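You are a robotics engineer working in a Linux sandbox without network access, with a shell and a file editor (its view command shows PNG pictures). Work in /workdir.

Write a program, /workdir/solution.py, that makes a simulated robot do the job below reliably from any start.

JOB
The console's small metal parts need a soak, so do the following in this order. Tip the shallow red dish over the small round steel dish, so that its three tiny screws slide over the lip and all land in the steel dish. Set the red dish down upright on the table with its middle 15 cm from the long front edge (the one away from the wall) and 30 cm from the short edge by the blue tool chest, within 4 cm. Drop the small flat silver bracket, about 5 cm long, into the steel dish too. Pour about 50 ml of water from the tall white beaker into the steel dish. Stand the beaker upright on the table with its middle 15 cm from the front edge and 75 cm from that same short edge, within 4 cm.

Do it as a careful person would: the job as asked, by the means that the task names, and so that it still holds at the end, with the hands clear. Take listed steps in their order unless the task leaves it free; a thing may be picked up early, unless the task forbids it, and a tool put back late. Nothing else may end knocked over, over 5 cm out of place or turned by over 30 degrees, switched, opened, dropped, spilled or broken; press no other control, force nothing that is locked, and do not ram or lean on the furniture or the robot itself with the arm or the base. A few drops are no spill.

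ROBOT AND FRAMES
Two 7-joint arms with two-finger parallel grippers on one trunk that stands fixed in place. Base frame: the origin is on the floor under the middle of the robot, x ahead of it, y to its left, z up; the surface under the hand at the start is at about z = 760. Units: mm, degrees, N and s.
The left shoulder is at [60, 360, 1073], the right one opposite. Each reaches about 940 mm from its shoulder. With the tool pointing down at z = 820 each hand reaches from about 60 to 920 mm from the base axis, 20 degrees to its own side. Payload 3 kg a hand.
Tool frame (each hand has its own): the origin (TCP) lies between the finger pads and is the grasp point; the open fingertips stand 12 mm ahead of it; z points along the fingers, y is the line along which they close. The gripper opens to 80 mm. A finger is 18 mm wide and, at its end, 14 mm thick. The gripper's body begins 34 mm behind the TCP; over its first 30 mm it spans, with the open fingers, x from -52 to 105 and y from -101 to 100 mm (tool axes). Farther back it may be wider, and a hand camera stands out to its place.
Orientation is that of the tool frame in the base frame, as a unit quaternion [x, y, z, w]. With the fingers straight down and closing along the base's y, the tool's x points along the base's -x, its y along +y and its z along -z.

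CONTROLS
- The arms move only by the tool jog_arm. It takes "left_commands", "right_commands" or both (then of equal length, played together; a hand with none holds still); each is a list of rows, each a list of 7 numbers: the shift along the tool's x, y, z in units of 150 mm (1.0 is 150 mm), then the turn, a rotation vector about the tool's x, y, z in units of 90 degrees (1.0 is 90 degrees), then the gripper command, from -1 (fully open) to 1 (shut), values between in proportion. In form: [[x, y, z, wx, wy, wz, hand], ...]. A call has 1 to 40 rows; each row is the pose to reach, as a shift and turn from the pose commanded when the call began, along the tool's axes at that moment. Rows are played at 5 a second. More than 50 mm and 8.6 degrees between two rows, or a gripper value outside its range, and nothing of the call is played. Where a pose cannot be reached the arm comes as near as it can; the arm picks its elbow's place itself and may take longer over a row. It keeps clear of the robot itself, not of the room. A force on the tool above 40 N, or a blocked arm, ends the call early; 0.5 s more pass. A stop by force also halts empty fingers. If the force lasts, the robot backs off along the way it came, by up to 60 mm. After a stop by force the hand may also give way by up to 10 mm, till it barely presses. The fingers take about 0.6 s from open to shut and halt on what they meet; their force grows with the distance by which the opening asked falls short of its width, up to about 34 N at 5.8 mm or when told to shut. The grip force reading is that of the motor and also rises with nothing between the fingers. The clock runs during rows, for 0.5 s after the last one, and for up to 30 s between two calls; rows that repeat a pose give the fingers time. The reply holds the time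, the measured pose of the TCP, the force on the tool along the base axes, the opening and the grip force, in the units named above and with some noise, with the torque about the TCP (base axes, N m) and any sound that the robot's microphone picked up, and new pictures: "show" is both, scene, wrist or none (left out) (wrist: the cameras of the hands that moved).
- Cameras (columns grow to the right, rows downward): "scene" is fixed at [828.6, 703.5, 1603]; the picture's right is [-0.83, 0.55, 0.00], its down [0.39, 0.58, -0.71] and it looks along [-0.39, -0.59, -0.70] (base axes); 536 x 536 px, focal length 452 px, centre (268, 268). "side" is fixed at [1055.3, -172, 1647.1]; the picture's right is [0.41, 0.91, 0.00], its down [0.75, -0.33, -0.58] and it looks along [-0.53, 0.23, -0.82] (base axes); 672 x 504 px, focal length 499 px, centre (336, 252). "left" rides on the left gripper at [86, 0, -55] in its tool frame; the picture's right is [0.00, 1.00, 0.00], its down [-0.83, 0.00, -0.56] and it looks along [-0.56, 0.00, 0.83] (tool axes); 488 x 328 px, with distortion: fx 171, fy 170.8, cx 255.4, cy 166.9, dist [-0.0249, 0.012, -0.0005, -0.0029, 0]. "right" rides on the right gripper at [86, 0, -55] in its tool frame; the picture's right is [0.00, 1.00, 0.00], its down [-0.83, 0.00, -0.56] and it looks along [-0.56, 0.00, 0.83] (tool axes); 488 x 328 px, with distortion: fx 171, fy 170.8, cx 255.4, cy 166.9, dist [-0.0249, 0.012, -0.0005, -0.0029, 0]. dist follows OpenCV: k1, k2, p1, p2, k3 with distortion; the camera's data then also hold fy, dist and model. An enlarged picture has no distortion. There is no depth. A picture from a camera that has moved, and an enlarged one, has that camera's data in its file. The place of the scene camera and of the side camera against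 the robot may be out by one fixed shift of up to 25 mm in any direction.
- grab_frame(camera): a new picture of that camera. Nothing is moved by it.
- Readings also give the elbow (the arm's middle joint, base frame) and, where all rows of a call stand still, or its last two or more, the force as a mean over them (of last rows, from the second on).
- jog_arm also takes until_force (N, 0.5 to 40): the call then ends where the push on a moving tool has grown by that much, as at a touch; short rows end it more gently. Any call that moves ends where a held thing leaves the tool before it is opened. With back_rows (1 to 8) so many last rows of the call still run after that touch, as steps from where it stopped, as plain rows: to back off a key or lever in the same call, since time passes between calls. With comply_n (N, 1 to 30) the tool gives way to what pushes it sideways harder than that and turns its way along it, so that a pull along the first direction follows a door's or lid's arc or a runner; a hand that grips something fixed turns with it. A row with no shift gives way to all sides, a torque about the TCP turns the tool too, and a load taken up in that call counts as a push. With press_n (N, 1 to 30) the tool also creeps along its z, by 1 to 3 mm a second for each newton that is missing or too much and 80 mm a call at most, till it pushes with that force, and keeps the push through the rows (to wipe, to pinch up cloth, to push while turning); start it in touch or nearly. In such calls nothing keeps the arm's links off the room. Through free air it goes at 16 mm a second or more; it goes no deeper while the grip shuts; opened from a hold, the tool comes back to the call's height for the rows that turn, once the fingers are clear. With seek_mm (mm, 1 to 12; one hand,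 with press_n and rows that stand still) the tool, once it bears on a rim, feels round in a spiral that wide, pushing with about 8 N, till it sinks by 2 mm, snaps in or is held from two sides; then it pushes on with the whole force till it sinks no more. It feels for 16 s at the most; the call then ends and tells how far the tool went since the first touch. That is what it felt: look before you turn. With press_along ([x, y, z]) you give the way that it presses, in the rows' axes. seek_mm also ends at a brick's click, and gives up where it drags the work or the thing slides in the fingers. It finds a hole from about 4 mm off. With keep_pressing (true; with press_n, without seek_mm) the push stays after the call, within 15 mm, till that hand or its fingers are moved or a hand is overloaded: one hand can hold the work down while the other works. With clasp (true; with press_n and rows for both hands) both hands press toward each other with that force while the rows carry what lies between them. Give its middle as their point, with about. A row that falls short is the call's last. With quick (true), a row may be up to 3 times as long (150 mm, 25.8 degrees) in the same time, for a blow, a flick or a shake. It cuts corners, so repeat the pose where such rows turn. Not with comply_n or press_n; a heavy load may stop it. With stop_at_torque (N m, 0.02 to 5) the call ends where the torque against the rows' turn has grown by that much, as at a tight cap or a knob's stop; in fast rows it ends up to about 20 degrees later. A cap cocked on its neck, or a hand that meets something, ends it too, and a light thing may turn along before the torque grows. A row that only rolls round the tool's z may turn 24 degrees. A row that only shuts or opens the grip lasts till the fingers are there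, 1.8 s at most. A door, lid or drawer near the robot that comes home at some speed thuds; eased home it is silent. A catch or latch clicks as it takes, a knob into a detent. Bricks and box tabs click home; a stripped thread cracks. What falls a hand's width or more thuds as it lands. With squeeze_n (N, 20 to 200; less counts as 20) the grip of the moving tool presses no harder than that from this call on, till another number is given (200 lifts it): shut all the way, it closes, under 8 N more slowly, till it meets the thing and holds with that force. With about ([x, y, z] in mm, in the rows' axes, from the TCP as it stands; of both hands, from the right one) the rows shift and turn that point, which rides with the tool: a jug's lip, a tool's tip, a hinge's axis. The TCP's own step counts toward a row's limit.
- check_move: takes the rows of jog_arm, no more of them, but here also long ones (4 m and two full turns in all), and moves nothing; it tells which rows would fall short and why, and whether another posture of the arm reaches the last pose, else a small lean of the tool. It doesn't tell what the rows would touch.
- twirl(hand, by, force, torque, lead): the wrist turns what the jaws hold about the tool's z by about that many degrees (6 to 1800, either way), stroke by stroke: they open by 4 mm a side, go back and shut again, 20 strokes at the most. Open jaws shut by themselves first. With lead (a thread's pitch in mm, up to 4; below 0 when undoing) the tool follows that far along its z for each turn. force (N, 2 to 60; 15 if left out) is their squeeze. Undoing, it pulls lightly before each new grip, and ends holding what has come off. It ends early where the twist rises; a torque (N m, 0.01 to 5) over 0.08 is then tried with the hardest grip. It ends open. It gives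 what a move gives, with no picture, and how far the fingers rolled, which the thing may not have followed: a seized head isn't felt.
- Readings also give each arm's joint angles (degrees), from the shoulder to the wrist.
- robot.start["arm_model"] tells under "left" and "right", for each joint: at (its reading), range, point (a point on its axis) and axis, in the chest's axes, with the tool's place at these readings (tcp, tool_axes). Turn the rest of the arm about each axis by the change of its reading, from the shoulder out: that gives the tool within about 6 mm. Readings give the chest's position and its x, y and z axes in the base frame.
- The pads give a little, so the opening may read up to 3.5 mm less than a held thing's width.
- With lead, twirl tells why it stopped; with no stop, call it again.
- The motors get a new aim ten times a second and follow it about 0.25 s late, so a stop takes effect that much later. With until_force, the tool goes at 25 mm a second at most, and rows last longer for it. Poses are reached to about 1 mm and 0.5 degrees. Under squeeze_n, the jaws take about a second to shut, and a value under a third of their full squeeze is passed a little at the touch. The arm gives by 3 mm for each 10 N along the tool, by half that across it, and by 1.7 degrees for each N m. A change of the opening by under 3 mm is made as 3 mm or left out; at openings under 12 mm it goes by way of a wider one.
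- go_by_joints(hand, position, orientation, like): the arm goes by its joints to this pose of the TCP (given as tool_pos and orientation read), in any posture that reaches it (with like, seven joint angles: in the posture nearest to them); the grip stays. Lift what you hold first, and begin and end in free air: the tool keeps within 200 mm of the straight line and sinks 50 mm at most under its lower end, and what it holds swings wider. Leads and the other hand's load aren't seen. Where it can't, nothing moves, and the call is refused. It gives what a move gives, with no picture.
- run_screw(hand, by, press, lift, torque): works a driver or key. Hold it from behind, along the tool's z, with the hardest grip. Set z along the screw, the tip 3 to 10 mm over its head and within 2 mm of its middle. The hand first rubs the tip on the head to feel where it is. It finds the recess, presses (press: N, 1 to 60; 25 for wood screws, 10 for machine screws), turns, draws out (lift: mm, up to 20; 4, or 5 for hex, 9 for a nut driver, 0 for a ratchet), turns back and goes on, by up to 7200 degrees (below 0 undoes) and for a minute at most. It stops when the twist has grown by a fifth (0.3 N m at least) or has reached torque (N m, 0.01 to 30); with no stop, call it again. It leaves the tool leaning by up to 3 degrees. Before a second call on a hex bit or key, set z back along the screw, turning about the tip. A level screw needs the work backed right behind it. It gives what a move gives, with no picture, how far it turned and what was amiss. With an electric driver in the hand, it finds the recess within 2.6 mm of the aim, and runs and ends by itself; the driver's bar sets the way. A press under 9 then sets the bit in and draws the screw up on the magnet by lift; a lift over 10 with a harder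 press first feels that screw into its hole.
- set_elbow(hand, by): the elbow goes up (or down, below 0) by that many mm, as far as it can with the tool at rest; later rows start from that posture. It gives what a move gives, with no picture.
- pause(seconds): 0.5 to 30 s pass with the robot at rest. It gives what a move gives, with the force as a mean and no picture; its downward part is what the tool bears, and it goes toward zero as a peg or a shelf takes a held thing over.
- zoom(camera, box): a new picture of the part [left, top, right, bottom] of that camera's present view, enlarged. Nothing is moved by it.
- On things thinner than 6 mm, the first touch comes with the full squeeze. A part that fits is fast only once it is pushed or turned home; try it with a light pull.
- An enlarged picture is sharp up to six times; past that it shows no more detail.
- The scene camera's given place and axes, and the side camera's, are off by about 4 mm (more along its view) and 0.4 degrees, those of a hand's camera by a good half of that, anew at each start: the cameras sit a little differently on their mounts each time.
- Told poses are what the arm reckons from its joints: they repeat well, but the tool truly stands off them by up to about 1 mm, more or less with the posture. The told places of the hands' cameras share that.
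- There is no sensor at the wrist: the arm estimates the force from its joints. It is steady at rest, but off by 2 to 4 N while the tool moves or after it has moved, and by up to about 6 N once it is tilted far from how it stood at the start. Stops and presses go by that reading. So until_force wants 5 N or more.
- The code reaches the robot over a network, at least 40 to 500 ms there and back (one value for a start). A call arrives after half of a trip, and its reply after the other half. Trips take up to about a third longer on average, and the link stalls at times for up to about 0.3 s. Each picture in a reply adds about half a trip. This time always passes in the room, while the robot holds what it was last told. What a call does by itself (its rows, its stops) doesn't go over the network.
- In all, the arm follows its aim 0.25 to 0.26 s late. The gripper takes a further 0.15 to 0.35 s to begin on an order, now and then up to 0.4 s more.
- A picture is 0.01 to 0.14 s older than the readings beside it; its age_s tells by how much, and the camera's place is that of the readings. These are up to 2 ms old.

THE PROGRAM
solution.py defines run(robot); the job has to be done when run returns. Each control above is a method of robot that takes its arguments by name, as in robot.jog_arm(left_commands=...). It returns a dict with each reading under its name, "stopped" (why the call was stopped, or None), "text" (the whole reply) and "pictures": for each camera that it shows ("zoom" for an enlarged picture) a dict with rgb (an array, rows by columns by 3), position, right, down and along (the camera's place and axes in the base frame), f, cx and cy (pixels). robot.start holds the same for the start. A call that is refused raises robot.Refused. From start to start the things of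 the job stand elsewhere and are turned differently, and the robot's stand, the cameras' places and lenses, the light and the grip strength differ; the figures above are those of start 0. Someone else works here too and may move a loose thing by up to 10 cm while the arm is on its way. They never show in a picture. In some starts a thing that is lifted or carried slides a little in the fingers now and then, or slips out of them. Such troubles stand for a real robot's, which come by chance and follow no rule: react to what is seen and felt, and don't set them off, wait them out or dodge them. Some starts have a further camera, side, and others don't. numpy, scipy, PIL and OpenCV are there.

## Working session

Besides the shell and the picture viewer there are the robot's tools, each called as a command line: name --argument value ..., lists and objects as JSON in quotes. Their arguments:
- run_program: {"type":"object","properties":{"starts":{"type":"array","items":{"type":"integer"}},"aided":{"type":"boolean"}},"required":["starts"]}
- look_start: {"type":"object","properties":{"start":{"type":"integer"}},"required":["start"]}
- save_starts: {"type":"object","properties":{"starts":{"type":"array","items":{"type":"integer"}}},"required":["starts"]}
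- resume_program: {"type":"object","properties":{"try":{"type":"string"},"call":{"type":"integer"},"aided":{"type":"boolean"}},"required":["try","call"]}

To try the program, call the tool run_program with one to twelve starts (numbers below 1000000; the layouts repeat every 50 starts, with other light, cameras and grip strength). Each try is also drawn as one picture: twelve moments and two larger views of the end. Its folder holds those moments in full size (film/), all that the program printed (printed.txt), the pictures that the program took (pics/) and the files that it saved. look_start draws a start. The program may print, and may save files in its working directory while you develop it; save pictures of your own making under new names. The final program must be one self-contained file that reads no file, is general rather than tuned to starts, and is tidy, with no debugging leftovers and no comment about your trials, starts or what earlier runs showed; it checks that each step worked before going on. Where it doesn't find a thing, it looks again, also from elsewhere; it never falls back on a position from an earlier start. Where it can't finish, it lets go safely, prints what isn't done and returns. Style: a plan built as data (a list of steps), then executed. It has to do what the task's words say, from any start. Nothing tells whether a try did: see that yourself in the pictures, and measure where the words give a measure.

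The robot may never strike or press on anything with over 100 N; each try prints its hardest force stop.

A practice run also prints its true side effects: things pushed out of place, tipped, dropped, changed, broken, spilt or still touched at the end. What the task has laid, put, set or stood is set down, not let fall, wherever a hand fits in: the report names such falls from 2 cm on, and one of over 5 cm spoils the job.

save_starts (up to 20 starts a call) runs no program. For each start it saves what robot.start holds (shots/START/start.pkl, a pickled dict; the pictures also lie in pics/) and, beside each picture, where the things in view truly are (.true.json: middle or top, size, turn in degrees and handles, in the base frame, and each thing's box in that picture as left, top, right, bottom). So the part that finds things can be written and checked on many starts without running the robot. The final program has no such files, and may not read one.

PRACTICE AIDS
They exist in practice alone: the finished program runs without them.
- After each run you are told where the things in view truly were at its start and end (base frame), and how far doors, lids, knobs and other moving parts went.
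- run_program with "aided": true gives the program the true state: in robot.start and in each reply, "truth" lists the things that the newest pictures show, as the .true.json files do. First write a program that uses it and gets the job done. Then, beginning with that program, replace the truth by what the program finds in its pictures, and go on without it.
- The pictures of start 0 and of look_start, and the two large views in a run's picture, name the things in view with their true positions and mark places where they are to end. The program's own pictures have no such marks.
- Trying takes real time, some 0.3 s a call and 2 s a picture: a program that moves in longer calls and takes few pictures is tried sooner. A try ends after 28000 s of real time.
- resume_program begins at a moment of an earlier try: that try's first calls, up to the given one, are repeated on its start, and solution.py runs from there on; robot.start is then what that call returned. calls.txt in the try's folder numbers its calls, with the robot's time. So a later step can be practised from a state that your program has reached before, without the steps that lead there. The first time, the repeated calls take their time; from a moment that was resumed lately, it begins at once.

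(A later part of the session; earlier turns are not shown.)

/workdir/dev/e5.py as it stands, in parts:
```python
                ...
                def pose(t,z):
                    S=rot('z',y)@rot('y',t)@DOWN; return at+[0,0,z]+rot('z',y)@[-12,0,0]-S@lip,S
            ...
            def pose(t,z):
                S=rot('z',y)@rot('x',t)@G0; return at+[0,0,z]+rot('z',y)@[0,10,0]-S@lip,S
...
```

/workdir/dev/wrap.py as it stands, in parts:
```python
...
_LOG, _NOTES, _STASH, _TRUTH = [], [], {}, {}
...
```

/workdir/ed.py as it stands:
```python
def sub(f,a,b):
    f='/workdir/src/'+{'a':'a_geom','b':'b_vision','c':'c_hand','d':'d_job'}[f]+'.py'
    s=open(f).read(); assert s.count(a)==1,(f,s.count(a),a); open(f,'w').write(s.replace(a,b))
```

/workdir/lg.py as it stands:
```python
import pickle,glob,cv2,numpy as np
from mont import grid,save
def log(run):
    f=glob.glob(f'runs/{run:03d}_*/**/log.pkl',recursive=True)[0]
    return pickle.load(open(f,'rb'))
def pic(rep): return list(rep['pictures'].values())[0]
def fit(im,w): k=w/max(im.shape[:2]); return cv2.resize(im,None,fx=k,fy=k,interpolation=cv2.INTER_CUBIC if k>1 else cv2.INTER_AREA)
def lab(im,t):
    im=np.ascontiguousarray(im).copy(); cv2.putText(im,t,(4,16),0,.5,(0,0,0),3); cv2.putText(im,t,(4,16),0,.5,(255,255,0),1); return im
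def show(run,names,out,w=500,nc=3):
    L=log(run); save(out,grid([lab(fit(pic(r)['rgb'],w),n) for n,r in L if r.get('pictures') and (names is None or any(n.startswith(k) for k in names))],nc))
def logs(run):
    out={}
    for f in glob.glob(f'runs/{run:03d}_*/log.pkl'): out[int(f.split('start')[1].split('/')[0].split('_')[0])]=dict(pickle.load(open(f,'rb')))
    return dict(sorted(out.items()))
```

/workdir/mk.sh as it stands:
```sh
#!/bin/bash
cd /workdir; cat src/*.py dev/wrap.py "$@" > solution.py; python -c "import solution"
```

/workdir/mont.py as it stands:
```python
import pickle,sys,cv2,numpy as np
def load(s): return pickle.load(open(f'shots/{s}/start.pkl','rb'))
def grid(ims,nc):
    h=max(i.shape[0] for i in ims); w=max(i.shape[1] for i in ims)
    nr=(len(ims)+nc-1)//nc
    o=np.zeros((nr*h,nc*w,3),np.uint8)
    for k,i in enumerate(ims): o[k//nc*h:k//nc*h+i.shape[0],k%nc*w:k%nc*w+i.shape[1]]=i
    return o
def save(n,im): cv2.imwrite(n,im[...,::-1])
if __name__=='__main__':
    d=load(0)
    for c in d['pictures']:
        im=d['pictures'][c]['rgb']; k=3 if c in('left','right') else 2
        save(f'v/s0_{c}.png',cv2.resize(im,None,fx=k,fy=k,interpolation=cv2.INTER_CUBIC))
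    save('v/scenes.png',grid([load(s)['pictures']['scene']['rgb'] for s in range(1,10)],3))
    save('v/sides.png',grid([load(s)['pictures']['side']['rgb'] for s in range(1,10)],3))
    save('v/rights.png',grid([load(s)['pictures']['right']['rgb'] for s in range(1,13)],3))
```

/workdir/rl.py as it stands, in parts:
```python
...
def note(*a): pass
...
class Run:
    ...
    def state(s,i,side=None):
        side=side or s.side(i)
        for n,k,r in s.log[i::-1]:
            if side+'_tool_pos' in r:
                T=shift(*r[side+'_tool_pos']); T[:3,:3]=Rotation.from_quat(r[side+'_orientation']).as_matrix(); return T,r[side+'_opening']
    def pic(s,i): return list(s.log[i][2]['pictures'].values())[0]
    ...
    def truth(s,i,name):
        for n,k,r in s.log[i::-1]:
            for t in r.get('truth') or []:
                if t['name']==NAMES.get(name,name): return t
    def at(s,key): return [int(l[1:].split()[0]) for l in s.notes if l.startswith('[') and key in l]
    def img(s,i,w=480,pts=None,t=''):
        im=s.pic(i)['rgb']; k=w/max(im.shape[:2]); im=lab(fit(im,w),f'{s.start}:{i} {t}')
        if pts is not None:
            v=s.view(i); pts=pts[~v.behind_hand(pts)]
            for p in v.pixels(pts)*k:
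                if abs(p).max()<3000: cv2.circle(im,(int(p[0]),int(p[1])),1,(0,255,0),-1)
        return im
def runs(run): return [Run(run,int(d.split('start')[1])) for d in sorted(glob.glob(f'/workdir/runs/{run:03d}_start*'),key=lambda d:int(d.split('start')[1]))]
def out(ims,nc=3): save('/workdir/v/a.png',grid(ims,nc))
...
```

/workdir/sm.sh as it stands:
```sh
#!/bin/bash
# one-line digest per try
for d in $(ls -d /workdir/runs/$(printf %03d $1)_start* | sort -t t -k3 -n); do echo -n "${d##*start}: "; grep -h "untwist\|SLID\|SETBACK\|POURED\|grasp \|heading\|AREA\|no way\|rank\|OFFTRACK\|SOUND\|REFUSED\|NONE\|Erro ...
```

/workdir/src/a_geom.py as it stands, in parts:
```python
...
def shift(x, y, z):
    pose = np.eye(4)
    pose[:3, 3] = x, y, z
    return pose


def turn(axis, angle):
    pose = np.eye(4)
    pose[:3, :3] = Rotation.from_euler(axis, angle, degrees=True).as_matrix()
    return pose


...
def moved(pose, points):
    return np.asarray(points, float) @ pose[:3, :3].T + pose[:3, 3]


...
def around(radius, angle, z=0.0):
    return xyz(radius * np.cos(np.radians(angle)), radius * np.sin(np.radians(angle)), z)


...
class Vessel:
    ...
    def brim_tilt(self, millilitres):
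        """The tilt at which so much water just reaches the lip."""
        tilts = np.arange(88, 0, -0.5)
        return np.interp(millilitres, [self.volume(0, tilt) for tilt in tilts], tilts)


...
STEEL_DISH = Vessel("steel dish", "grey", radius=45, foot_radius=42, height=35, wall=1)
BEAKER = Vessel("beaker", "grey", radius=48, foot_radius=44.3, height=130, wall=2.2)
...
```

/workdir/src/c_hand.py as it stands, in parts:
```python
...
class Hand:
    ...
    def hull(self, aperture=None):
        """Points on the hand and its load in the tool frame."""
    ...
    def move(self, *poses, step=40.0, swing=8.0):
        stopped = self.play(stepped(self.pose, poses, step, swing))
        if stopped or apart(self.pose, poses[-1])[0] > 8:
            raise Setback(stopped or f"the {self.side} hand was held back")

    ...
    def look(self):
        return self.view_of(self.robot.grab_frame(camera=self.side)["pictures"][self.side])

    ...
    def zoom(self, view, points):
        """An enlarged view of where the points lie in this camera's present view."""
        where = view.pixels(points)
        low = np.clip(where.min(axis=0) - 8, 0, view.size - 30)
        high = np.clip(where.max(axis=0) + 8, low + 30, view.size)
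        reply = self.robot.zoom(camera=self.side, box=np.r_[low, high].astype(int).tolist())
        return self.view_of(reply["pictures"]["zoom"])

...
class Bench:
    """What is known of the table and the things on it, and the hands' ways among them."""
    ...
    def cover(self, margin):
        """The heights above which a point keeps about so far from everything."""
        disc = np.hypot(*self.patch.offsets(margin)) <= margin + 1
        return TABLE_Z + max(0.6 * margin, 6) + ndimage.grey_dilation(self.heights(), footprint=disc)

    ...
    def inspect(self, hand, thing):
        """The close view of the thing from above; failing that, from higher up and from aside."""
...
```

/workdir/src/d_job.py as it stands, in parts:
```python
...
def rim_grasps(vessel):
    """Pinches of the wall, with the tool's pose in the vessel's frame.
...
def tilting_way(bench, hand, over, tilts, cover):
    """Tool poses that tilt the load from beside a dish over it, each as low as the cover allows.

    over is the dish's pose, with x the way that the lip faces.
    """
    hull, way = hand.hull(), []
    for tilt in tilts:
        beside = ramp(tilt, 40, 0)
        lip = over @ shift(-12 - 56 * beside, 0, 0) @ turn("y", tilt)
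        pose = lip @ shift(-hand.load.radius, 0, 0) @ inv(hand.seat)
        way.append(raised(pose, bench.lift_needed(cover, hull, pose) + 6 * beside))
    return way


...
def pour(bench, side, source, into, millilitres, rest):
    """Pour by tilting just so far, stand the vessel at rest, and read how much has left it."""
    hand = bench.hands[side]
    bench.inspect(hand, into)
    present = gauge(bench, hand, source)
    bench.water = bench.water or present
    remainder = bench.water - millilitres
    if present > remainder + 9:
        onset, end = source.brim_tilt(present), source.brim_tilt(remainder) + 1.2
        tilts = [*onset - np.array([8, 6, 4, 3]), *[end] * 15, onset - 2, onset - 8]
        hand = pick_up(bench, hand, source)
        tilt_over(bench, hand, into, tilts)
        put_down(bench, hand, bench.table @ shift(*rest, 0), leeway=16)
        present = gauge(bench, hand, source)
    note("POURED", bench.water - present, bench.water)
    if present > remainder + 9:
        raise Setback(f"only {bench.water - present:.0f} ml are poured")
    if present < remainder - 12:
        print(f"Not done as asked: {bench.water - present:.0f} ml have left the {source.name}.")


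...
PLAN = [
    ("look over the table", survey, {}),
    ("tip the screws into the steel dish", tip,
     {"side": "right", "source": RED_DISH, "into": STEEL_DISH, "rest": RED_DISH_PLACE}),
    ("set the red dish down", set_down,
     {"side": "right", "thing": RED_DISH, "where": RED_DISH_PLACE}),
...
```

View /workdir/v/a.png

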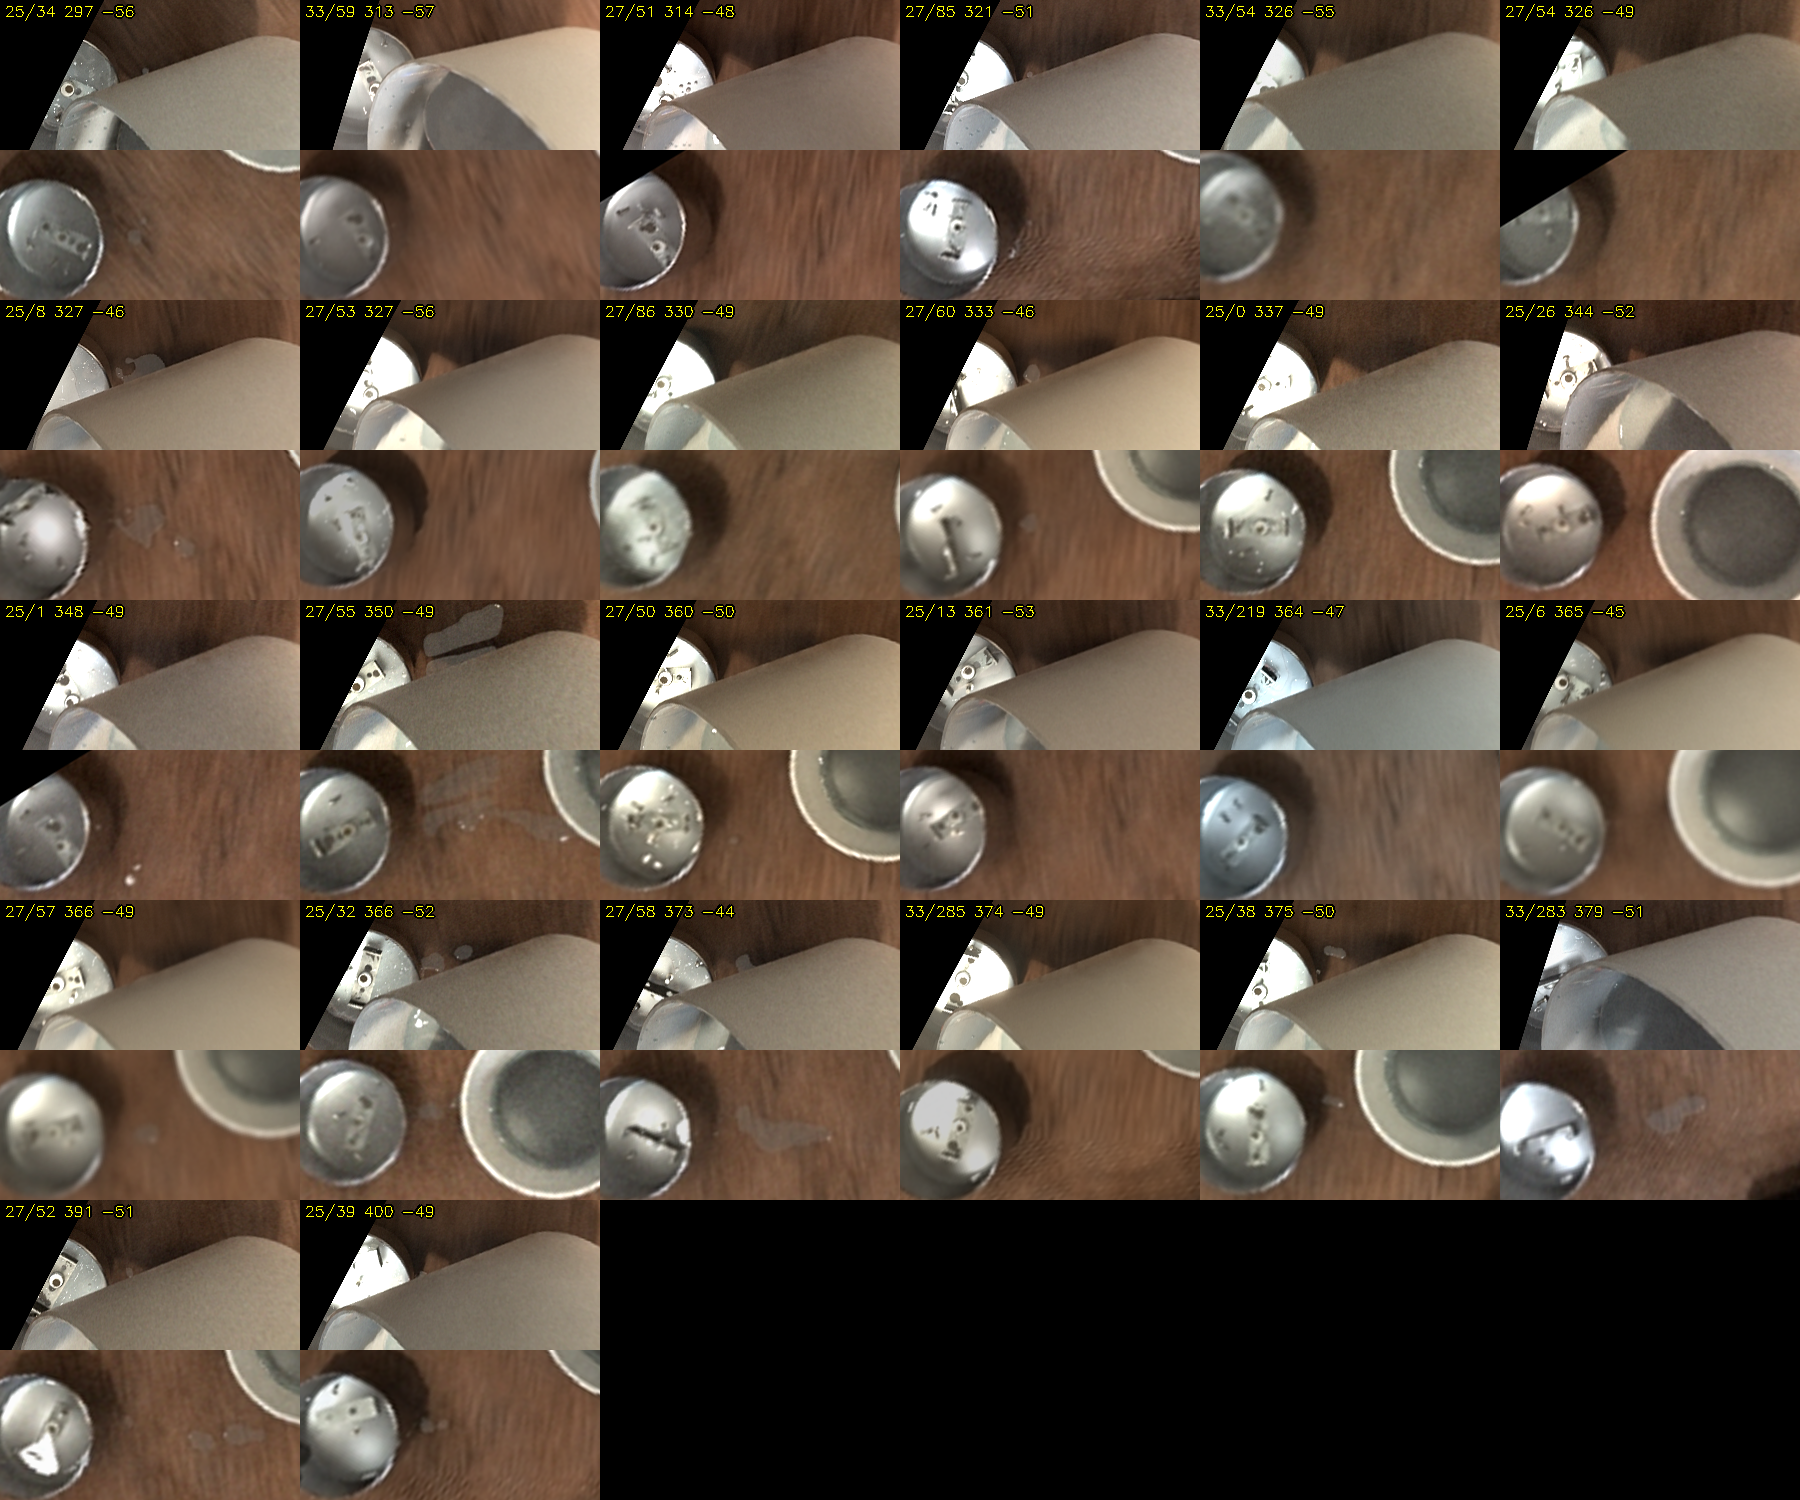

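```bash
cd /workdir && cat dev/wrap.py dev/x2.py; sed -n 185,206p runs/027_start55/calls.txt | cut -c1-160; grep -n "CAL" runs/027_start55/notes.txt
```

```text
# ---- development wrapper
import pickle, traceback
np.set_printoptions(precision=1, suppress=True, linewidth=200)
_LOG, _NOTES, _STASH, _TRUTH = [], [], {}, {}
_NAMES = {RED_DISH: 'screw dish', STEEL_DISH: 'steel rinse dish', BEAKER: 'water beaker', BRACKET: 'drive bracket', 'table': 'work table'}
def note(*a):
    t = next((r['time_s'] for n, k, r in _LOG[::-1] if 'time_s' in r), 0)
    _NOTES.append('[%d %.0fs] ' % (len(_LOG) - 1, t) + ' '.join('%.2f' % v if isinstance(v, (float, np.floating)) else str(v) for v in a))
def stash(k, v): _STASH[k] = v
def error(thing, pose):
    t = _TRUTH.get(_NAMES[thing])
    if not t: return ''
    if thing == 'table': return 'err %s' % (pose[:2, 3] - (np.array(t['centre'][:2]) - [520, 870]))
    o = 'err %s' % (moved(pose, (0, 0, -thing.height / 2)) - t['centre'])
    if thing is BRACKET: o += ' %.0f deg' % ((np.degrees(np.arctan2(pose[1, 0], pose[0, 0])) - t['yaw'] + 90) % 180 - 90)
    return o + ' tilt %.0f/%s' % (tilt_of(pose), t.get('tilt'))
class _Rec:
    def __init__(s, r):
        s.r = r; s.start = r.start; s.Refused = r.Refused; s.add('start', {}, r.start)
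    def add(s, n, kw, rep):
        _LOG.append((n, kw, rep)); _TRUTH.update({t['name']: t for t in rep.get('truth') or []})
        if rep.get('stopped'): note('STOP', rep['stopped'][:110])
        for l in rep.get('text', '').split('\n'):
            if 'sound' in l or 'heard' in l: note('SOUND', l)
    def __getattr__(s, n):
        def f(**kw):
            try: rep = getattr(s.r, n)(**kw)
            except s.Refused as e:
                _LOG.append((n, kw, {'text': 'refused ' + str(e)})); note('REFUSED', n, e); raise
            s.add(n, kw, rep); return rep
        return f
_run = run
def run(robot):
    try: _run(_Rec(robot))
    except Exception:
        note(traceback.format_exc()); print(traceback.format_exc()[-400:])
    pickle.dump((_LOG, _STASH), open('log.pkl', 'wb')); open('notes.txt', 'w').write('\n'.join(_NOTES) + '\n')
def _run(robot):
    b=Bench(robot); b.relief[:]=0; h=b.hands['right']; b.table=shift(100,-800,760)
    b.places[STEEL_DISH]=shift(402,22,795); b.places[BEAKER]=shift(419,184,890)
    b.inspect(h,STEEL_DISH)
    for hd in (60,0):
        b.approach(h,b.lookouts(STEEL_DISH,110,((0,0,110),),h,[hd]))
        b.sight(h,STEEL_DISH)
185 222.1 s zoom
186 225.3 s jog_arm
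187 226.9 s jog_arm
188 227.0 s grab_frame
189 228.2 s jog_arm
190 228.3 s grab_frame
191 229.2 s check_move
192 231.4 s jog_arm
193 231.5 s grab_frame
194 231.7 s check_move
195 235.0 s jog_arm
196 235.1 s grab_frame
197 235.2 s grab_frame
198 235.3 s grab_frame
199 235.5 s zoom
200 235.7 s check_move
201 240.4 s jog_arm
202 240.5 s grab_frame
203 240.6 s check_move
204 244.0 s jog_arm
205 245.1 s check_move
206 247.2 s jog_arm
10:[62 71s] CAL right [ 0.3 -1.  -2.2] 0.09
14:[76 85s] CAL left [-2.8  0.1  3.7] 0.14
```

```bash
cd /workdir && python - <<'E'
from rl import *
for n,s in ((27,55),(27,58),(25,8),(33,283),(27,52),(25,32),(25,6),(33,285),(25,13),(33,219)):
    r=Run(n,s); print(n,s,list(r.log[0][2]['pictures']), [l for l in r.notes if 'heading' in l or 'tilted' in l][-2:])
    i=r.at('tilted')[-1]; T,_=r.state(i,'left'); t=r.truth(i+1,BEAKER); print('   ',t['centre'],t.get('tilt'),r.truth(i+1,STEEL_DISH)['centre'], r.log[i][2]['time_s']-r.log[i-2][2]['time_s'])
E
```

```text
27 55 ['scene', 'right', 'left', 'side'] ['[192 231s] heading -105', '[201 240s] tilted 48.46 61.00 [431.4  42.3 905.2] [22.3, 24.9, 33.5, 117.3, -46.3, 84.5, 65.0]']Traceback (most recent call last):
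  File "<stdin>", line 4, in <module>
KeyError: 'time_s'
```

```bash
cd /workdir && cat > dev/x3.py <<'E'
def _setup(robot, heading):
    b=Bench(robot); b.relief[:]=0; h=b.hands['left']; b.table=shift(100,-800,760)
    h.aperture=0; h.load=BEAKER; h.slid=0
    robot.grab_frame(camera='scene')
    c=_TRUTH['steel rinse dish']['centre']; b.places[STEEL_DISH]=shift(c[0],c[1],795)
    k=_TRUTH['water beaker']['centre']
    h.seat=min((g.seat for g in rim_grasps(BEAKER)),key=lambda s:norm(moved(h.pose@s,(0,0,-65))-k))
    def go(angles):
        h.move(*tilting_way(b,h,b.places[STEEL_DISH]@turn('z',heading),angles,b.cover(10)),step=25)
    def shot(cam='side',half=45):
        p=_P[cam]; d=moved(b.places[STEEL_DISH]@turn('z',heading),(-45,0,0))-p['position']
        u=p['cx']+p['f']*(d@p['right'])/(d@p['along']); v=p['cy']+p['f']*(d@p['down'])/(d@p['along'])
        robot.zoom(camera=cam,box=[int(u-half*4/3),int(v-half),int(u+half*4/3),int(v+half)])
    _P={'side':robot.grab_frame(camera='side')['pictures']['side']}
    return b,h,go,shot
def _run(robot):
    b,h,go,shot=_setup(robot,-105)
    onset,end=56.46,61.0
    go(np.linspace(0,onset-8,14)); shot(); robot.pause(seconds=.5)
    go([*onset-np.array([8,6,4,3]),end])
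    for _ in range(12): shot()
    go([onset-2,onset-8]); shot()
    go(np.linspace(onset-8,0,14)); shot(); h.move(shift(0,100,0)@h.pose,step=20); shot()
E
./mk.sh dev/x3.py
```

```text
(no output)
```

resume_program --try "027_start55" --call 192 --aided true

```text
start 55: the program ran to its end; ended at 246 s after 24 calls; force stops 0; side effects: water jug is still touched; picture: runs/034_start55/film.png
truly, at the start (base frame, mm): screw dish middle [740.0, -140.0, 770.0], turned -90.0 degrees; steel rinse dish middle [407.0, -46.0, 778.0], turned -42.0 degrees; work table middle [780.0, 300.0, 383.0], turned -90.0 degrees; drive bracket middle [587.0, -22.0, 765.0], turned -77.0 degrees; water beaker middle [415.0, 198.0, 825.0], turned 151.0 degrees; soldering station power key middle [690.0, -222.0, 846.0], slid to -0.0 (shut 0.0, open 2.0); temperature dial middle [732.0, -274.0, 853.0], turned to -120.0 degrees (shut -120.0, open 120.0); alcohol bottle cap middle [574.0, 222.0, 924.0], turned -89.0 degrees; soldering station middle [720.0, -250.0, 802.0], turned -90.0 degrees; soldering iron lead middle [580.0, -256.0, 769.0]; soldering iron middle [707.0, -365.0, 800.0], turned 0.0 degrees; soldering iron stand middle [700.0, -365.0, 783.0], turned -90.0 degrees; flux bottle nozzle cap middle [580.0, 284.0, 857.0], turned -90.0 degrees; brass wool middle [670.0, -460.0, 782.0], slid to -0.0 (shut 0.0, open 12.0); isopropyl alcohol bottle middle [574.0, 222.0, 844.0], turned -89.0 degrees; practice board middle [655.0, -95.0, 770.0], turned -90.0 degrees
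truly, at the end (base frame, mm): screw dish middle [417.0, -271.0, 770.0], turned -75.0 degrees; steel rinse dish middle [407.0, -46.0, 778.0], turned -42.0 degrees; work table middle [780.0, 300.0, 383.0], turned -90.0 degrees; drive bracket middle [410.0, -48.0, 772.0], turned -72.0 degrees; water beaker middle [437.0, 168.0, 836.0], turned 139.0 degrees; alcohol bottle cap middle [574.0, 222.0, 924.0], turned -89.0 degrees; isopropyl alcohol bottle middle [574.0, 222.0, 844.0], turned -89.0 degrees; flux bottle nozzle cap middle [580.0, 284.0, 857.0], turned -90.0 degrees; flux bottle middle [580.0, 284.0, 803.0], turned -90.0 degrees; console front cover middle [630.0, 201.0, 785.0], turned -90.0 degrees; cooling fan rotor middle [725.0, 163.0, 813.0], turned to -0.0 degrees (shut 0.0, open 360.0); resistor bundle middle [688.0, 376.0, 765.0], turned -92.0 degrees; resistor box lid middle [719.0, 385.0, 791.0], turned to -0.0 degrees (shut 0.0, open 105.0); opened games console middle [774.0, 196.0, 794.0], turned -90.0 degrees; green jumper wire middle [766.0, 313.0, 822.0]; resistor kit box middle [719.0, 386.0, 772.0], turned -90.0 degrees
truly, parts that move: soldering station power key slides from 0 (shut) to 2 (open) mm: -0 at the start, -0 to -0 on the way, -0 at the end; temperature dial turns from -120 (shut) to 120 (open) degrees: -120 at the start, -120 to -120 on the way, -120 at the end; brass wool slides from 0 (shut) to 12 (open) mm: -0 at the start, -0 to -0 on the way, -0 at the end; cooling fan rotor turns from 0 (shut) to 360 (open) degrees: -0 at the start, -0 to -0 on the way, -0 at the end; resistor box lid turns from 0 (shut) to 105 (open) degrees: -0 at the start, -0 to -0 on the way, -0 at the end; fume extractor key slides from 0 (shut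) to 2 (open) mm: -0 at the start, -0 to -0 on the way, -0 at the end
```

```bash
cd /workdir && cat > zz.py <<'E'
from rl import *
ims=[]
for n in map(int,sys.argv[3:]):
  r=Run(n)
  for i,(nm,k,rep) in enumerate(r.log):
    if nm=='zoom':
        im=r.pic(i)['rgb']; im=np.uint8(255*(im/255.)**.7); ims.append(lab(fit(im,int(sys.argv[1])),f'{n}:{i}'))
out(ims,int(sys.argv[2]))
E
python zz.py 400 4 34; tail -24 runs/034_start55/calls.txt | tr '\n' ';'
```

```text
193 231.5 s grab_frame;194 231.7 s grab_frame;195 235.3 s jog_arm;196 235.4 s zoom;197 236.5 s pause;198 238.1 s jog_arm;199 238.2 s zoom;200 238.3 s zoom;201 238.4 s zoom;202 238.6 s zoom;203 238.7 s zoom;204 238.8 s zoom;205 238.9 s zoom;206 239.1 s zoom;207 239.2 s zoom;208 239.3 s zoom;209 239.4 s zoom;210 239.6 s zoom;211 240.6 s jog_arm;212 240.7 s zoom;213 244.1 s jog_arm;214 244.2 s zoom;215 246.0 s jog_arm;216 246.1 s zoom;
```

View /workdir/v/a.png

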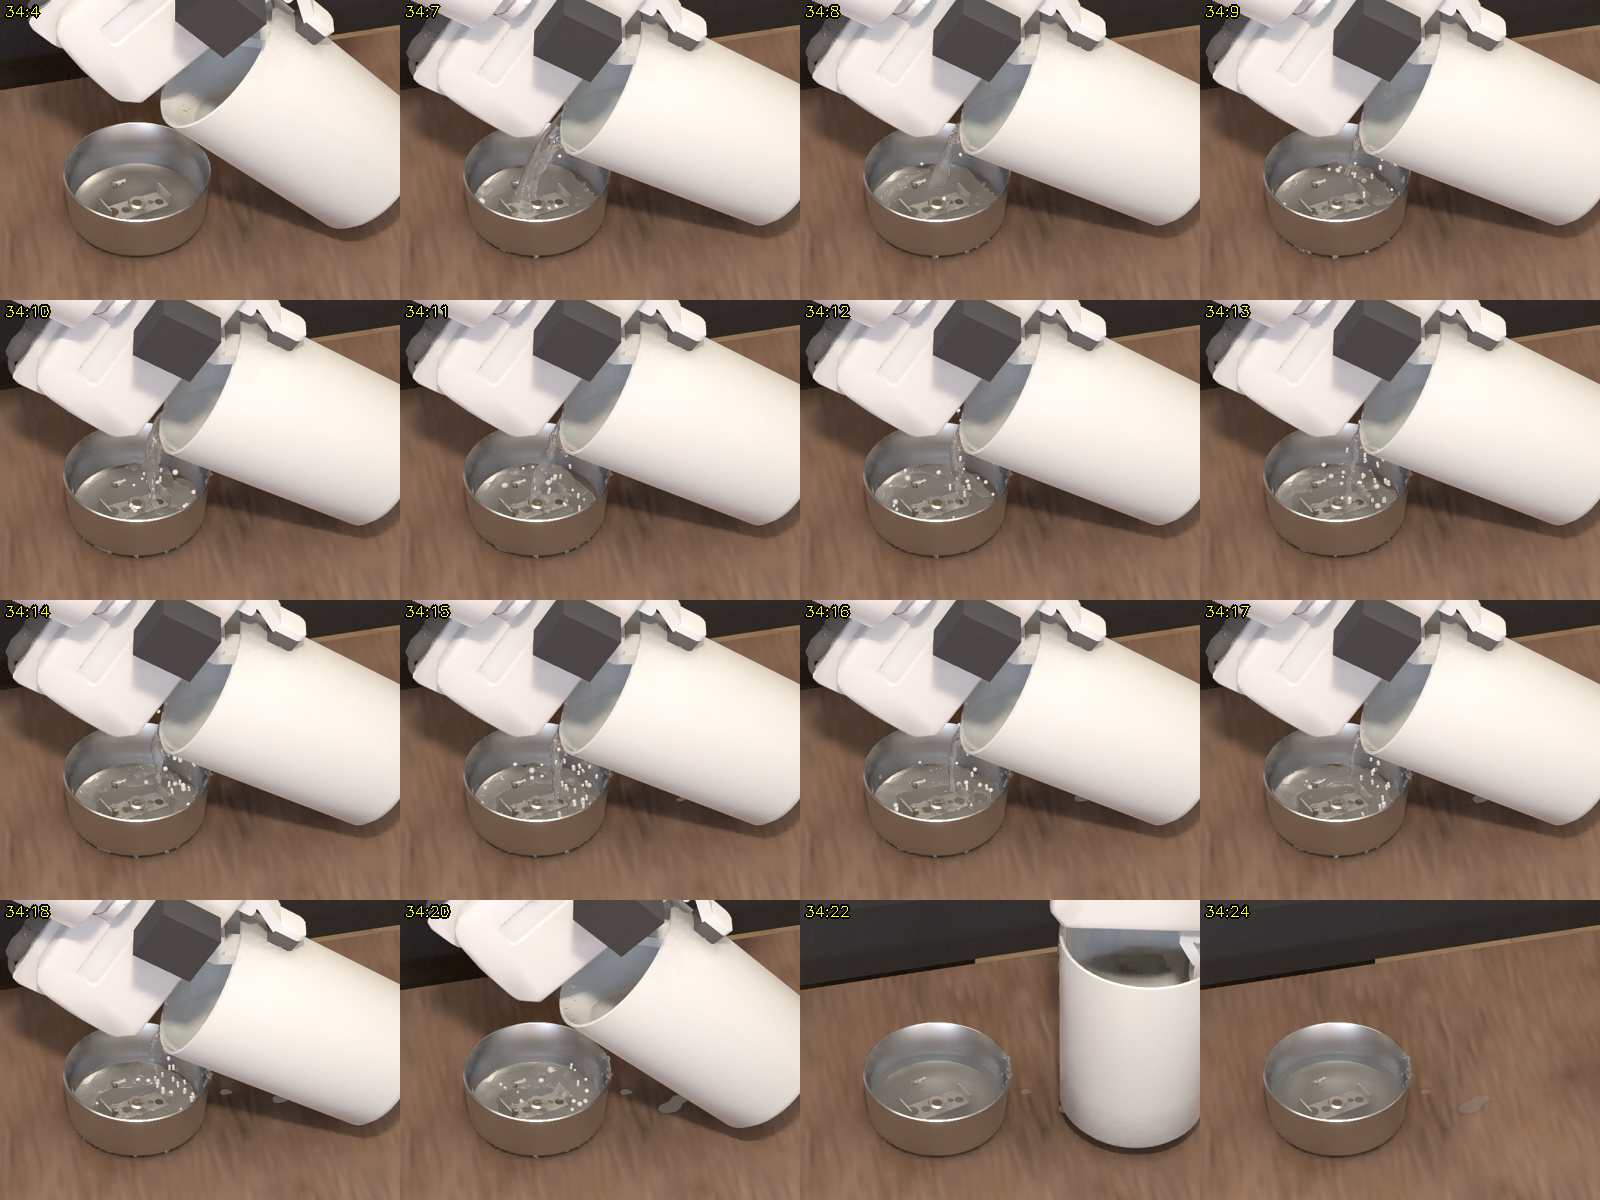

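```bash
cd /workdir && cp -r src src_034 && python - <<'E'
from ed import *
sub('d','''        lip = over @ shift(-12 - 56 * beside, 0, 0) @ turn("y", tilt)
''','''        lip = over @ shift(-short - (68 - short) * beside, 0, 0) @ turn("y", tilt)
''')
sub('d','''    hull, way = hand.hull(), []
    for tilt in tilts:''','''    hull, way = hand.hull(), []
    short = 5 if hand.load.deep else 12    # the lip stays so far short of the dish's middle
    for tilt in tilts:''')
sub('d','''source.brim_tilt(remainder) + 1.2
        tilts = [*onset - np.array([8, 6, 4, 3]), *[end] * 15, onset - 2, onset - 8]
''','''source.brim_tilt(remainder) + 2.0
        # A short, full stream: a trickle would run back along the wall.
        tilts = np.interp(range(13), (0, 3, 6, 10, 12), (onset - 8, onset - 3, end, end, onset - 8))
''')
E
cat > dev/x4.py <<'E'
def _wet(bench):
    h=bench.hands['left']; bench.inspect(h,STEEL_DISH); v=h.look()
    h.zoom(v,moved(bench.places[STEEL_DISH],around(140,np.arange(0,360,30),-35))); note('WET'); bench.water=None
PLAN[7:7]=[('wet',_wet,{}),PLAN[4],('wet',_wet,{})]
E
cat > wet.py <<'E'
from rl import *
ims=[]
for n in map(int,sys.argv[1:]):
  for r in runs(n):
    po=[l.split() for l in r.notes if 'POURED' in l]
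    for i in r.at('WET'):
        p=[q for q in po if int(q[0][1:])<i][-1]
        im=r.pic(i)['rgb']; im=np.uint8(np.clip(im*(120/np.median(im[...,0])),0,255))
        ims.append(lab(fit(im,400),f'{n}/{r.start} {float(p[-1]):.0f} -{float(p[-2]):.0f}'))
out(ims,4)
E
./mk.sh dev/x4.py; python - <<'E'
from rl import *
print([(v,round(float(BEAKER.brim_tilt(v)),1)) for v in range(150,451,50)])
E
```

```text
[(150, 70.6), (200, 66.7), (250, 63.2), (300, 59.8), (350, 56.4), (400, 52.9), (450, 48.6)]
```

run_program --starts '[213,55,58,255]' --aided true

```text
start 213: the program ran to its end; ended at 349 s after 299 calls; force stops 0; side effects: none; picture: runs/035_start213/film.png
truly, at the start (base frame, mm): screw dish middle [840.0, -240.0, 770.0], turned -90.0 degrees; steel rinse dish middle [502.0, -210.0, 778.0], turned 20.0 degrees; work table middle [880.0, 200.0, 383.0], turned -90.0 degrees; drive bracket middle [730.0, -78.0, 765.0], turned 94.0 degrees; water beaker middle [416.0, 429.0, 825.0], turned -128.0 degrees; alcohol bottle cap middle [674.0, 122.0, 924.0], turned -88.0 degrees
truly, at the end (base frame, mm): screw dish middle [518.0, -368.0, 770.0], turned -44.0 degrees; steel rinse dish middle [502.0, -210.0, 778.0], turned 20.0 degrees; work table middle [880.0, 200.0, 383.0], turned -90.0 degrees; drive bracket middle [499.0, -201.0, 771.0], turned 118.0 degrees; water beaker middle [520.0, 85.0, 825.0], turned 174.0 degrees
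truly, parts that move: cooling fan rotor turns from 0 (shut) to 360 (open) degrees: -0 at the start, -0 to -0 on the way, -0 at the end; resistor box lid turns from 0 (shut) to 105 (open) degrees: -0 at the start, -0 to -0 on the way, -0 at the end; soldering station power key slides from 0 (shut) to 2 (open) mm: -0 at the start, -0 to -0 on the way, -0 at the end; temperature dial turns from -120 (shut) to 120 (open) degrees: -120 at the start, -120 to -120 on the way, -120 at the end; brass wool slides from 0 (shut) to 12 (open) mm: -0 at the start, -0 to -0 on the way, -0 at the end; fume extractor key slides from 0 (shut) to 2 (open) mm: -0 at the start, -0 to -0 on the way, -0 at the end; extractor rotor turns from 0 (shut) to 360 (open) degrees: -0.3 at the start, -0.3 to -0.3 on the way, -0.3 at the end; near box latch turns from 0 (shut) to 90 (open) degrees: -0 at the start, -0 to -0 on the way, -0 at the end

start 55: the program ran to its end; ended at 414 s after 367 calls; force stops 0; side effects: none; picture: runs/035_start55/film.png
truly, at the start (base frame, mm): screw dish middle [740.0, -140.0, 770.0], turned -90.0 degrees; steel rinse dish middle [407.0, -46.0, 778.0], turned -42.0 degrees; work table middle [780.0, 300.0, 383.0], turned -90.0 degrees; drive bracket middle [587.0, -22.0, 765.0], turned -77.0 degrees; water beaker middle [415.0, 198.0, 825.0], turned 151.0 degrees; soldering station power key middle [690.0, -222.0, 846.0], slid to -0.0 (shut 0.0, open 2.0); temperature dial middle [732.0, -274.0, 853.0], turned to -120.0 degrees (shut -120.0, open 120.0); alcohol bottle cap middle [574.0, 222.0, 924.0], turned -89.0 degrees; soldering station middle [720.0, -250.0, 802.0], turned -90.0 degrees; soldering iron lead middle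 [580.0, -256.0, 769.0]; soldering iron middle [707.0, -365.0, 800.0], turned 0.0 degrees; soldering iron stand middle [700.0, -365.0, 783.0], turned -90.0 degrees; flux bottle nozzle cap middle [580.0, 284.0, 857.0], turned -90.0 degrees; brass wool middle [670.0, -460.0, 782.0], slid to -0.0 (shut 0.0, open 12.0); isopropyl alcohol bottle middle [574.0, 222.0, 844.0], turned -89.0 degrees; practice board middle [655.0, -95.0, 770.0], turned -90.0 degrees
truly, at the end (base frame, mm): screw dish middle [420.0, -270.0, 770.0], turned -69.0 degrees; steel rinse dish middle [407.0, -46.0, 778.0], turned -42.0 degrees; work table middle [780.0, 300.0, 383.0], turned -90.0 degrees; drive bracket middle [406.0, -44.0, 769.0], turned -87.0 degrees; water beaker middle [418.0, 183.0, 825.0], turned 111.0 degrees; alcohol bottle cap middle [574.0, 222.0, 924.0], turned -89.0 degrees; flux bottle nozzle cap middle [580.0, 284.0, 857.0], turned -90.0 degrees; flux bottle middle [580.0, 284.0, 803.0], turned -90.0 degrees; brass wool middle [670.0, -460.0, 782.0], slid to -0.0 (shut 0.0, open 12.0); isopropyl alcohol bottle middle [574.0, 222.0, 844.0], turned -89.0 degrees; brass wool tip cleaner middle [670.0, -460.0, 774.0], turned -90.0 degrees; soldering iron middle [707.0, -365.0, 800.0], turned 0.0 degrees
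truly, parts that move: soldering station power key slides from 0 (shut) to 2 (open) mm: -0 at the start, -0 to -0 on the way, -0 at the end; temperature dial turns from -120 (shut) to 120 (open) degrees: -120 at the start, -120 to -120 on the way, -120 at the end; brass wool slides from 0 (shut) to 12 (open) mm: -0 at the start, -0 to -0 on the way, -0 at the end; cooling fan rotor turns from 0 (shut) to 360 (open) degrees: -0 at the start, -0 to -0 on the way, -0 at the end; resistor box lid turns from 0 (shut) to 105 (open) degrees: -0 at the start, -0 to -0 on the way, -0 at the end; fume extractor key slides from 0 (shut) to 2 (open) mm: -0 at the start, -0 to -0 on the way, -0 at the end
Could not pour 50 ml into the steel dish yet: only 37 ml are poured
Could not pour 50 ml into the steel dish yet: only 40 ml are poured

start 58: the program ran to its end; ended at 480 s after 409 calls; force stops 0; side effects: none; picture: runs/035_start58/film.png
truly, at the start (base frame, mm): screw dish middle [740.0, -90.0, 770.0], turned -90.0 degrees; steel rinse dish middle [448.0, -33.0, 778.0], turned -112.0 degrees; work table middle [780.0, 350.0, 383.0], turned -90.0 degrees; drive bracket middle [638.0, 92.0, 765.0], turned 9.0 degrees; water beaker middle [456.0, 430.0, 825.0], turned -92.0 degrees; alcohol bottle cap middle [574.0, 272.0, 924.0], turned -89.0 degrees; flux bottle nozzle cap middle [580.0, 334.0, 857.0], turned -90.0 degrees; isopropyl alcohol bottle middle [574.0, 272.0, 844.0], turned -89.0 degrees; flux bottle middle [580.0, 334.0, 803.0], turned -90.0 degrees; soldering station power key middle [690.0, -172.0, 846.0], slid to -0.0 (shut 0.0, open 2.0); yellow jumper wire middle [768.0, 377.0, 835.0]; console front cover middle [630.0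, 251.0, 785.0], turned -90.0 degrees; red jumper wire middle [772.0, 366.0, 829.0]; black jumper wire middle [774.0, 373.0, 830.0]; green jumper wire middle [766.0, 363.0, 822.0]; brown jumper wire middle [778.0, 377.0, 828.0]
truly, at the end (base frame, mm): screw dish middle [424.0, -221.0, 770.0], turned -73.0 degrees; steel rinse dish middle [448.0, -33.0, 778.0], turned -112.0 degrees; work table middle [780.0, 350.0, 383.0], turned -90.0 degrees; drive bracket middle [459.0, -30.0, 769.0], turned 15.0 degrees; water beaker middle [424.0, 233.0, 825.0], turned -153.0 degrees; alcohol bottle cap middle [574.0, 272.0, 924.0], turned -89.0 degrees; flux bottle nozzle cap middle [580.0, 334.0, 857.0], turned -90.0 degrees; flux bottle middle [580.0, 334.0, 803.0], turned -90.0 degrees; isopropyl alcohol bottle middle [574.0, 272.0, 844.0], turned -89.0 degrees; brass wool middle [670.0, -410.0, 782.0], slid to -0.0 (shut 0.0, open 12.0); brass wool tip cleaner middle [670.0, -410.0, 774.0], turned -90.0 degrees; resistor box lid middle [719.0, 435.0, 791.0], turned to -0.0 degrees (shut 0.0, open 105.0); resistor bundle middle [688.0, 426.0, 765.0], turned -92.0 degrees; programmer board middle [761.0, 455.0, 814.0], turned 82.0 degrees; soldering iron middle [707.0, -315.0, 800.0], turned 0.0 degrees
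truly, parts that move: soldering station power key slides from 0 (shut) to 2 (open) mm: -0 at the start, -0 to -0 on the way, -0 at the end; brass wool slides from 0 (shut) to 12 (open) mm: -0 at the start, -0 to -0 on the way, -0 at the end; cooling fan rotor turns from 0 (shut) to 360 (open) degrees: -0 at the start, -0 to -0 on the way, -0 at the end; resistor box lid turns from 0 (shut) to 105 (open) degrees: -0 at the start, -0 to -0 on the way, -0 at the end; temperature dial turns from -120 (shut) to 120 (open) degrees: -120 at the start, -120 to -120 on the way, -120 at the end; fume extractor key slides from 0 (shut) to 2 (open) mm: -0 at the start, -0 to -0 on the way, -0 at the end; near box latch turns from 0 (shut) to 90 (open) degrees: -0 at the start, -0 to -0 on the way, -0 at the end
Could not pour 50 ml into the steel dish yet: only 39 ml are poured
Could not pour 50 ml into the steel dish yet: only 37 ml are poured

start 255: the program ran to its end; ended at 393 s after 299 calls; force stops 0; side effects: none; picture: runs/035_start255/film.png
truly, at the start (base frame, mm): screw dish middle [740.0, -140.0, 770.0], turned -90.0 degrees; steel rinse dish middle [407.0, -46.0, 778.0], turned -42.0 degrees; work table middle [780.0, 300.0, 383.0], turned -90.0 degrees; drive bracket middle [587.0, -22.0, 765.0], turned -77.0 degrees; water beaker middle [415.0, 198.0, 825.0], turned 151.0 degrees; alcohol bottle cap middle [574.0, 222.0, 924.0], turned -89.0 degrees; flux bottle nozzle cap middle [580.0, 284.0, 857.0], turned -90.0 degrees; isopropyl alcohol bottle middle [574.0, 222.0, 844.0], turned -89.0 degrees; cooling fan rotor middle [725.0, 163.0, 813.0], turned to -0.0 degrees (shut 0.0, open 360.0); soldering station power key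 middle [690.0, -222.0, 846.0], slid to -0.0 (shut 0.0, open 2.0); yellow jumper wire middle [768.0, 327.0, 835.0]; red jumper wire middle [772.0, 316.0, 829.0]; black jumper wire middle [774.0, 323.0, 830.0]; green jumper wire middle [766.0, 313.0, 822.0]; brown jumper wire middle [778.0, 327.0, 828.0]; blue jumper wire middle [779.0, 320.0, 825.0]
truly, at the end (base frame, mm): screw dish middle [415.0, -269.0, 770.0], turned -96.0 degrees; steel rinse dish middle [407.0, -46.0, 778.0], turned -42.0 degrees; work table middle [780.0, 300.0, 383.0], turned -90.0 degrees; drive bracket middle [409.0, -46.0, 769.0], turned -88.0 degrees; water beaker middle [415.0, 186.0, 825.0], turned 122.0 degrees; alcohol bottle cap middle [574.0, 222.0, 924.0], turned -89.0 degrees; flux bottle nozzle cap middle [580.0, 284.0, 857.0], turned -90.0 degrees; flux bottle middle [580.0, 284.0, 803.0], turned -90.0 degrees; brass wool middle [670.0, -460.0, 782.0], slid to -0.0 (shut 0.0, open 12.0); isopropyl alcohol bottle middle [574.0, 222.0, 844.0], turned -89.0 degrees; brass wool tip cleaner middle [670.0, -460.0, 774.0], turned -90.0 degrees; soldering iron middle [707.0, -365.0, 800.0], turned 0.0 degrees
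truly, parts that move: cooling fan rotor turns from 0 (shut) to 360 (open) degrees: -0 at the start, -0 to -0 on the way, -0 at the end; soldering station power key slides from 0 (shut) to 2 (open) mm: -0 at the start, -0 to -0 on the way, -0 at the end; brass wool slides from 0 (shut) to 12 (open) mm: -0 at the start, -0 to -0 on the way, -0 at the end; resistor box lid turns from 0 (shut) to 105 (open) degrees: -0 at the start, -0 to -0 on the way, -0 at the end; temperature dial turns from -120 (shut) to 120 (open) degrees: -120 at the start, -120 to -120 on the way, -120 at the end; fume extractor key slides from 0 (shut) to 2 (open) mm: -0 at the start, -0 to -0 on the way, -0 at the end
```

```bash
cd /workdir && ./sm.sh 35; python wet.py 35
```

```text
55: R307;gR 4 18 [0 -18 0];h-60;R0;A283;A279;gR 9 62 [13 0 0];A1227;Ur;gL 74 30 [-0 -1 -0];h-105;.;POURED 37 349;SB@220 only 37 ml are poured;gL 73 30 [-0 -1 -0];h-105;.;POURED 54 349;gL 73 30 [-0 -1 -0];h-105;.;POURED 39 294;SB@344 only 40 ml are poured;Ul;POURED 41 294;
58: R261;gR 4 18 [15 -18 -0];h-75;seat 5 SLID err [0 -1 -2] tilt 0/1 2;R0;A273;A296;gR 5 32 [10 0 -20];A1154;Ur;gL 102 30 [-0 -1 0];h-105;.;POURED 39 373;SB@220 only 39 ml are poured;gL 69 30 [-0 -1 -0];h-105;.;POURED 53 373;gL 69 30 [0 -1 0];h-105;.;POURED 37 318;SB@345 only 37 ml are poured;Ul;gL 68 30 [-0 -1 -0];h-105;.;POURED 52 318;
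213: R273;gR 4 18 [14 -18 0];h-75;R0;A291;A291;gR 14 32 [-86 0 0];A1053;Ur;gL 293 30 [-0 -1 -0];h-120;.;POURED 42 373;gL 71 30 [0 -1 -0];h-120;.;POURED 42 332;
255: R298;gR 9 18 [30 -18 12];h-60;R0;A261;A254;gR 10 62 [14 0 0];A1224;Ur;gL 74 30 [-0 -1 -0];h-105;.;POURED 41 371;gL 73 30 [-0 -1 -0];h-105;.;POURED 42 330;
```

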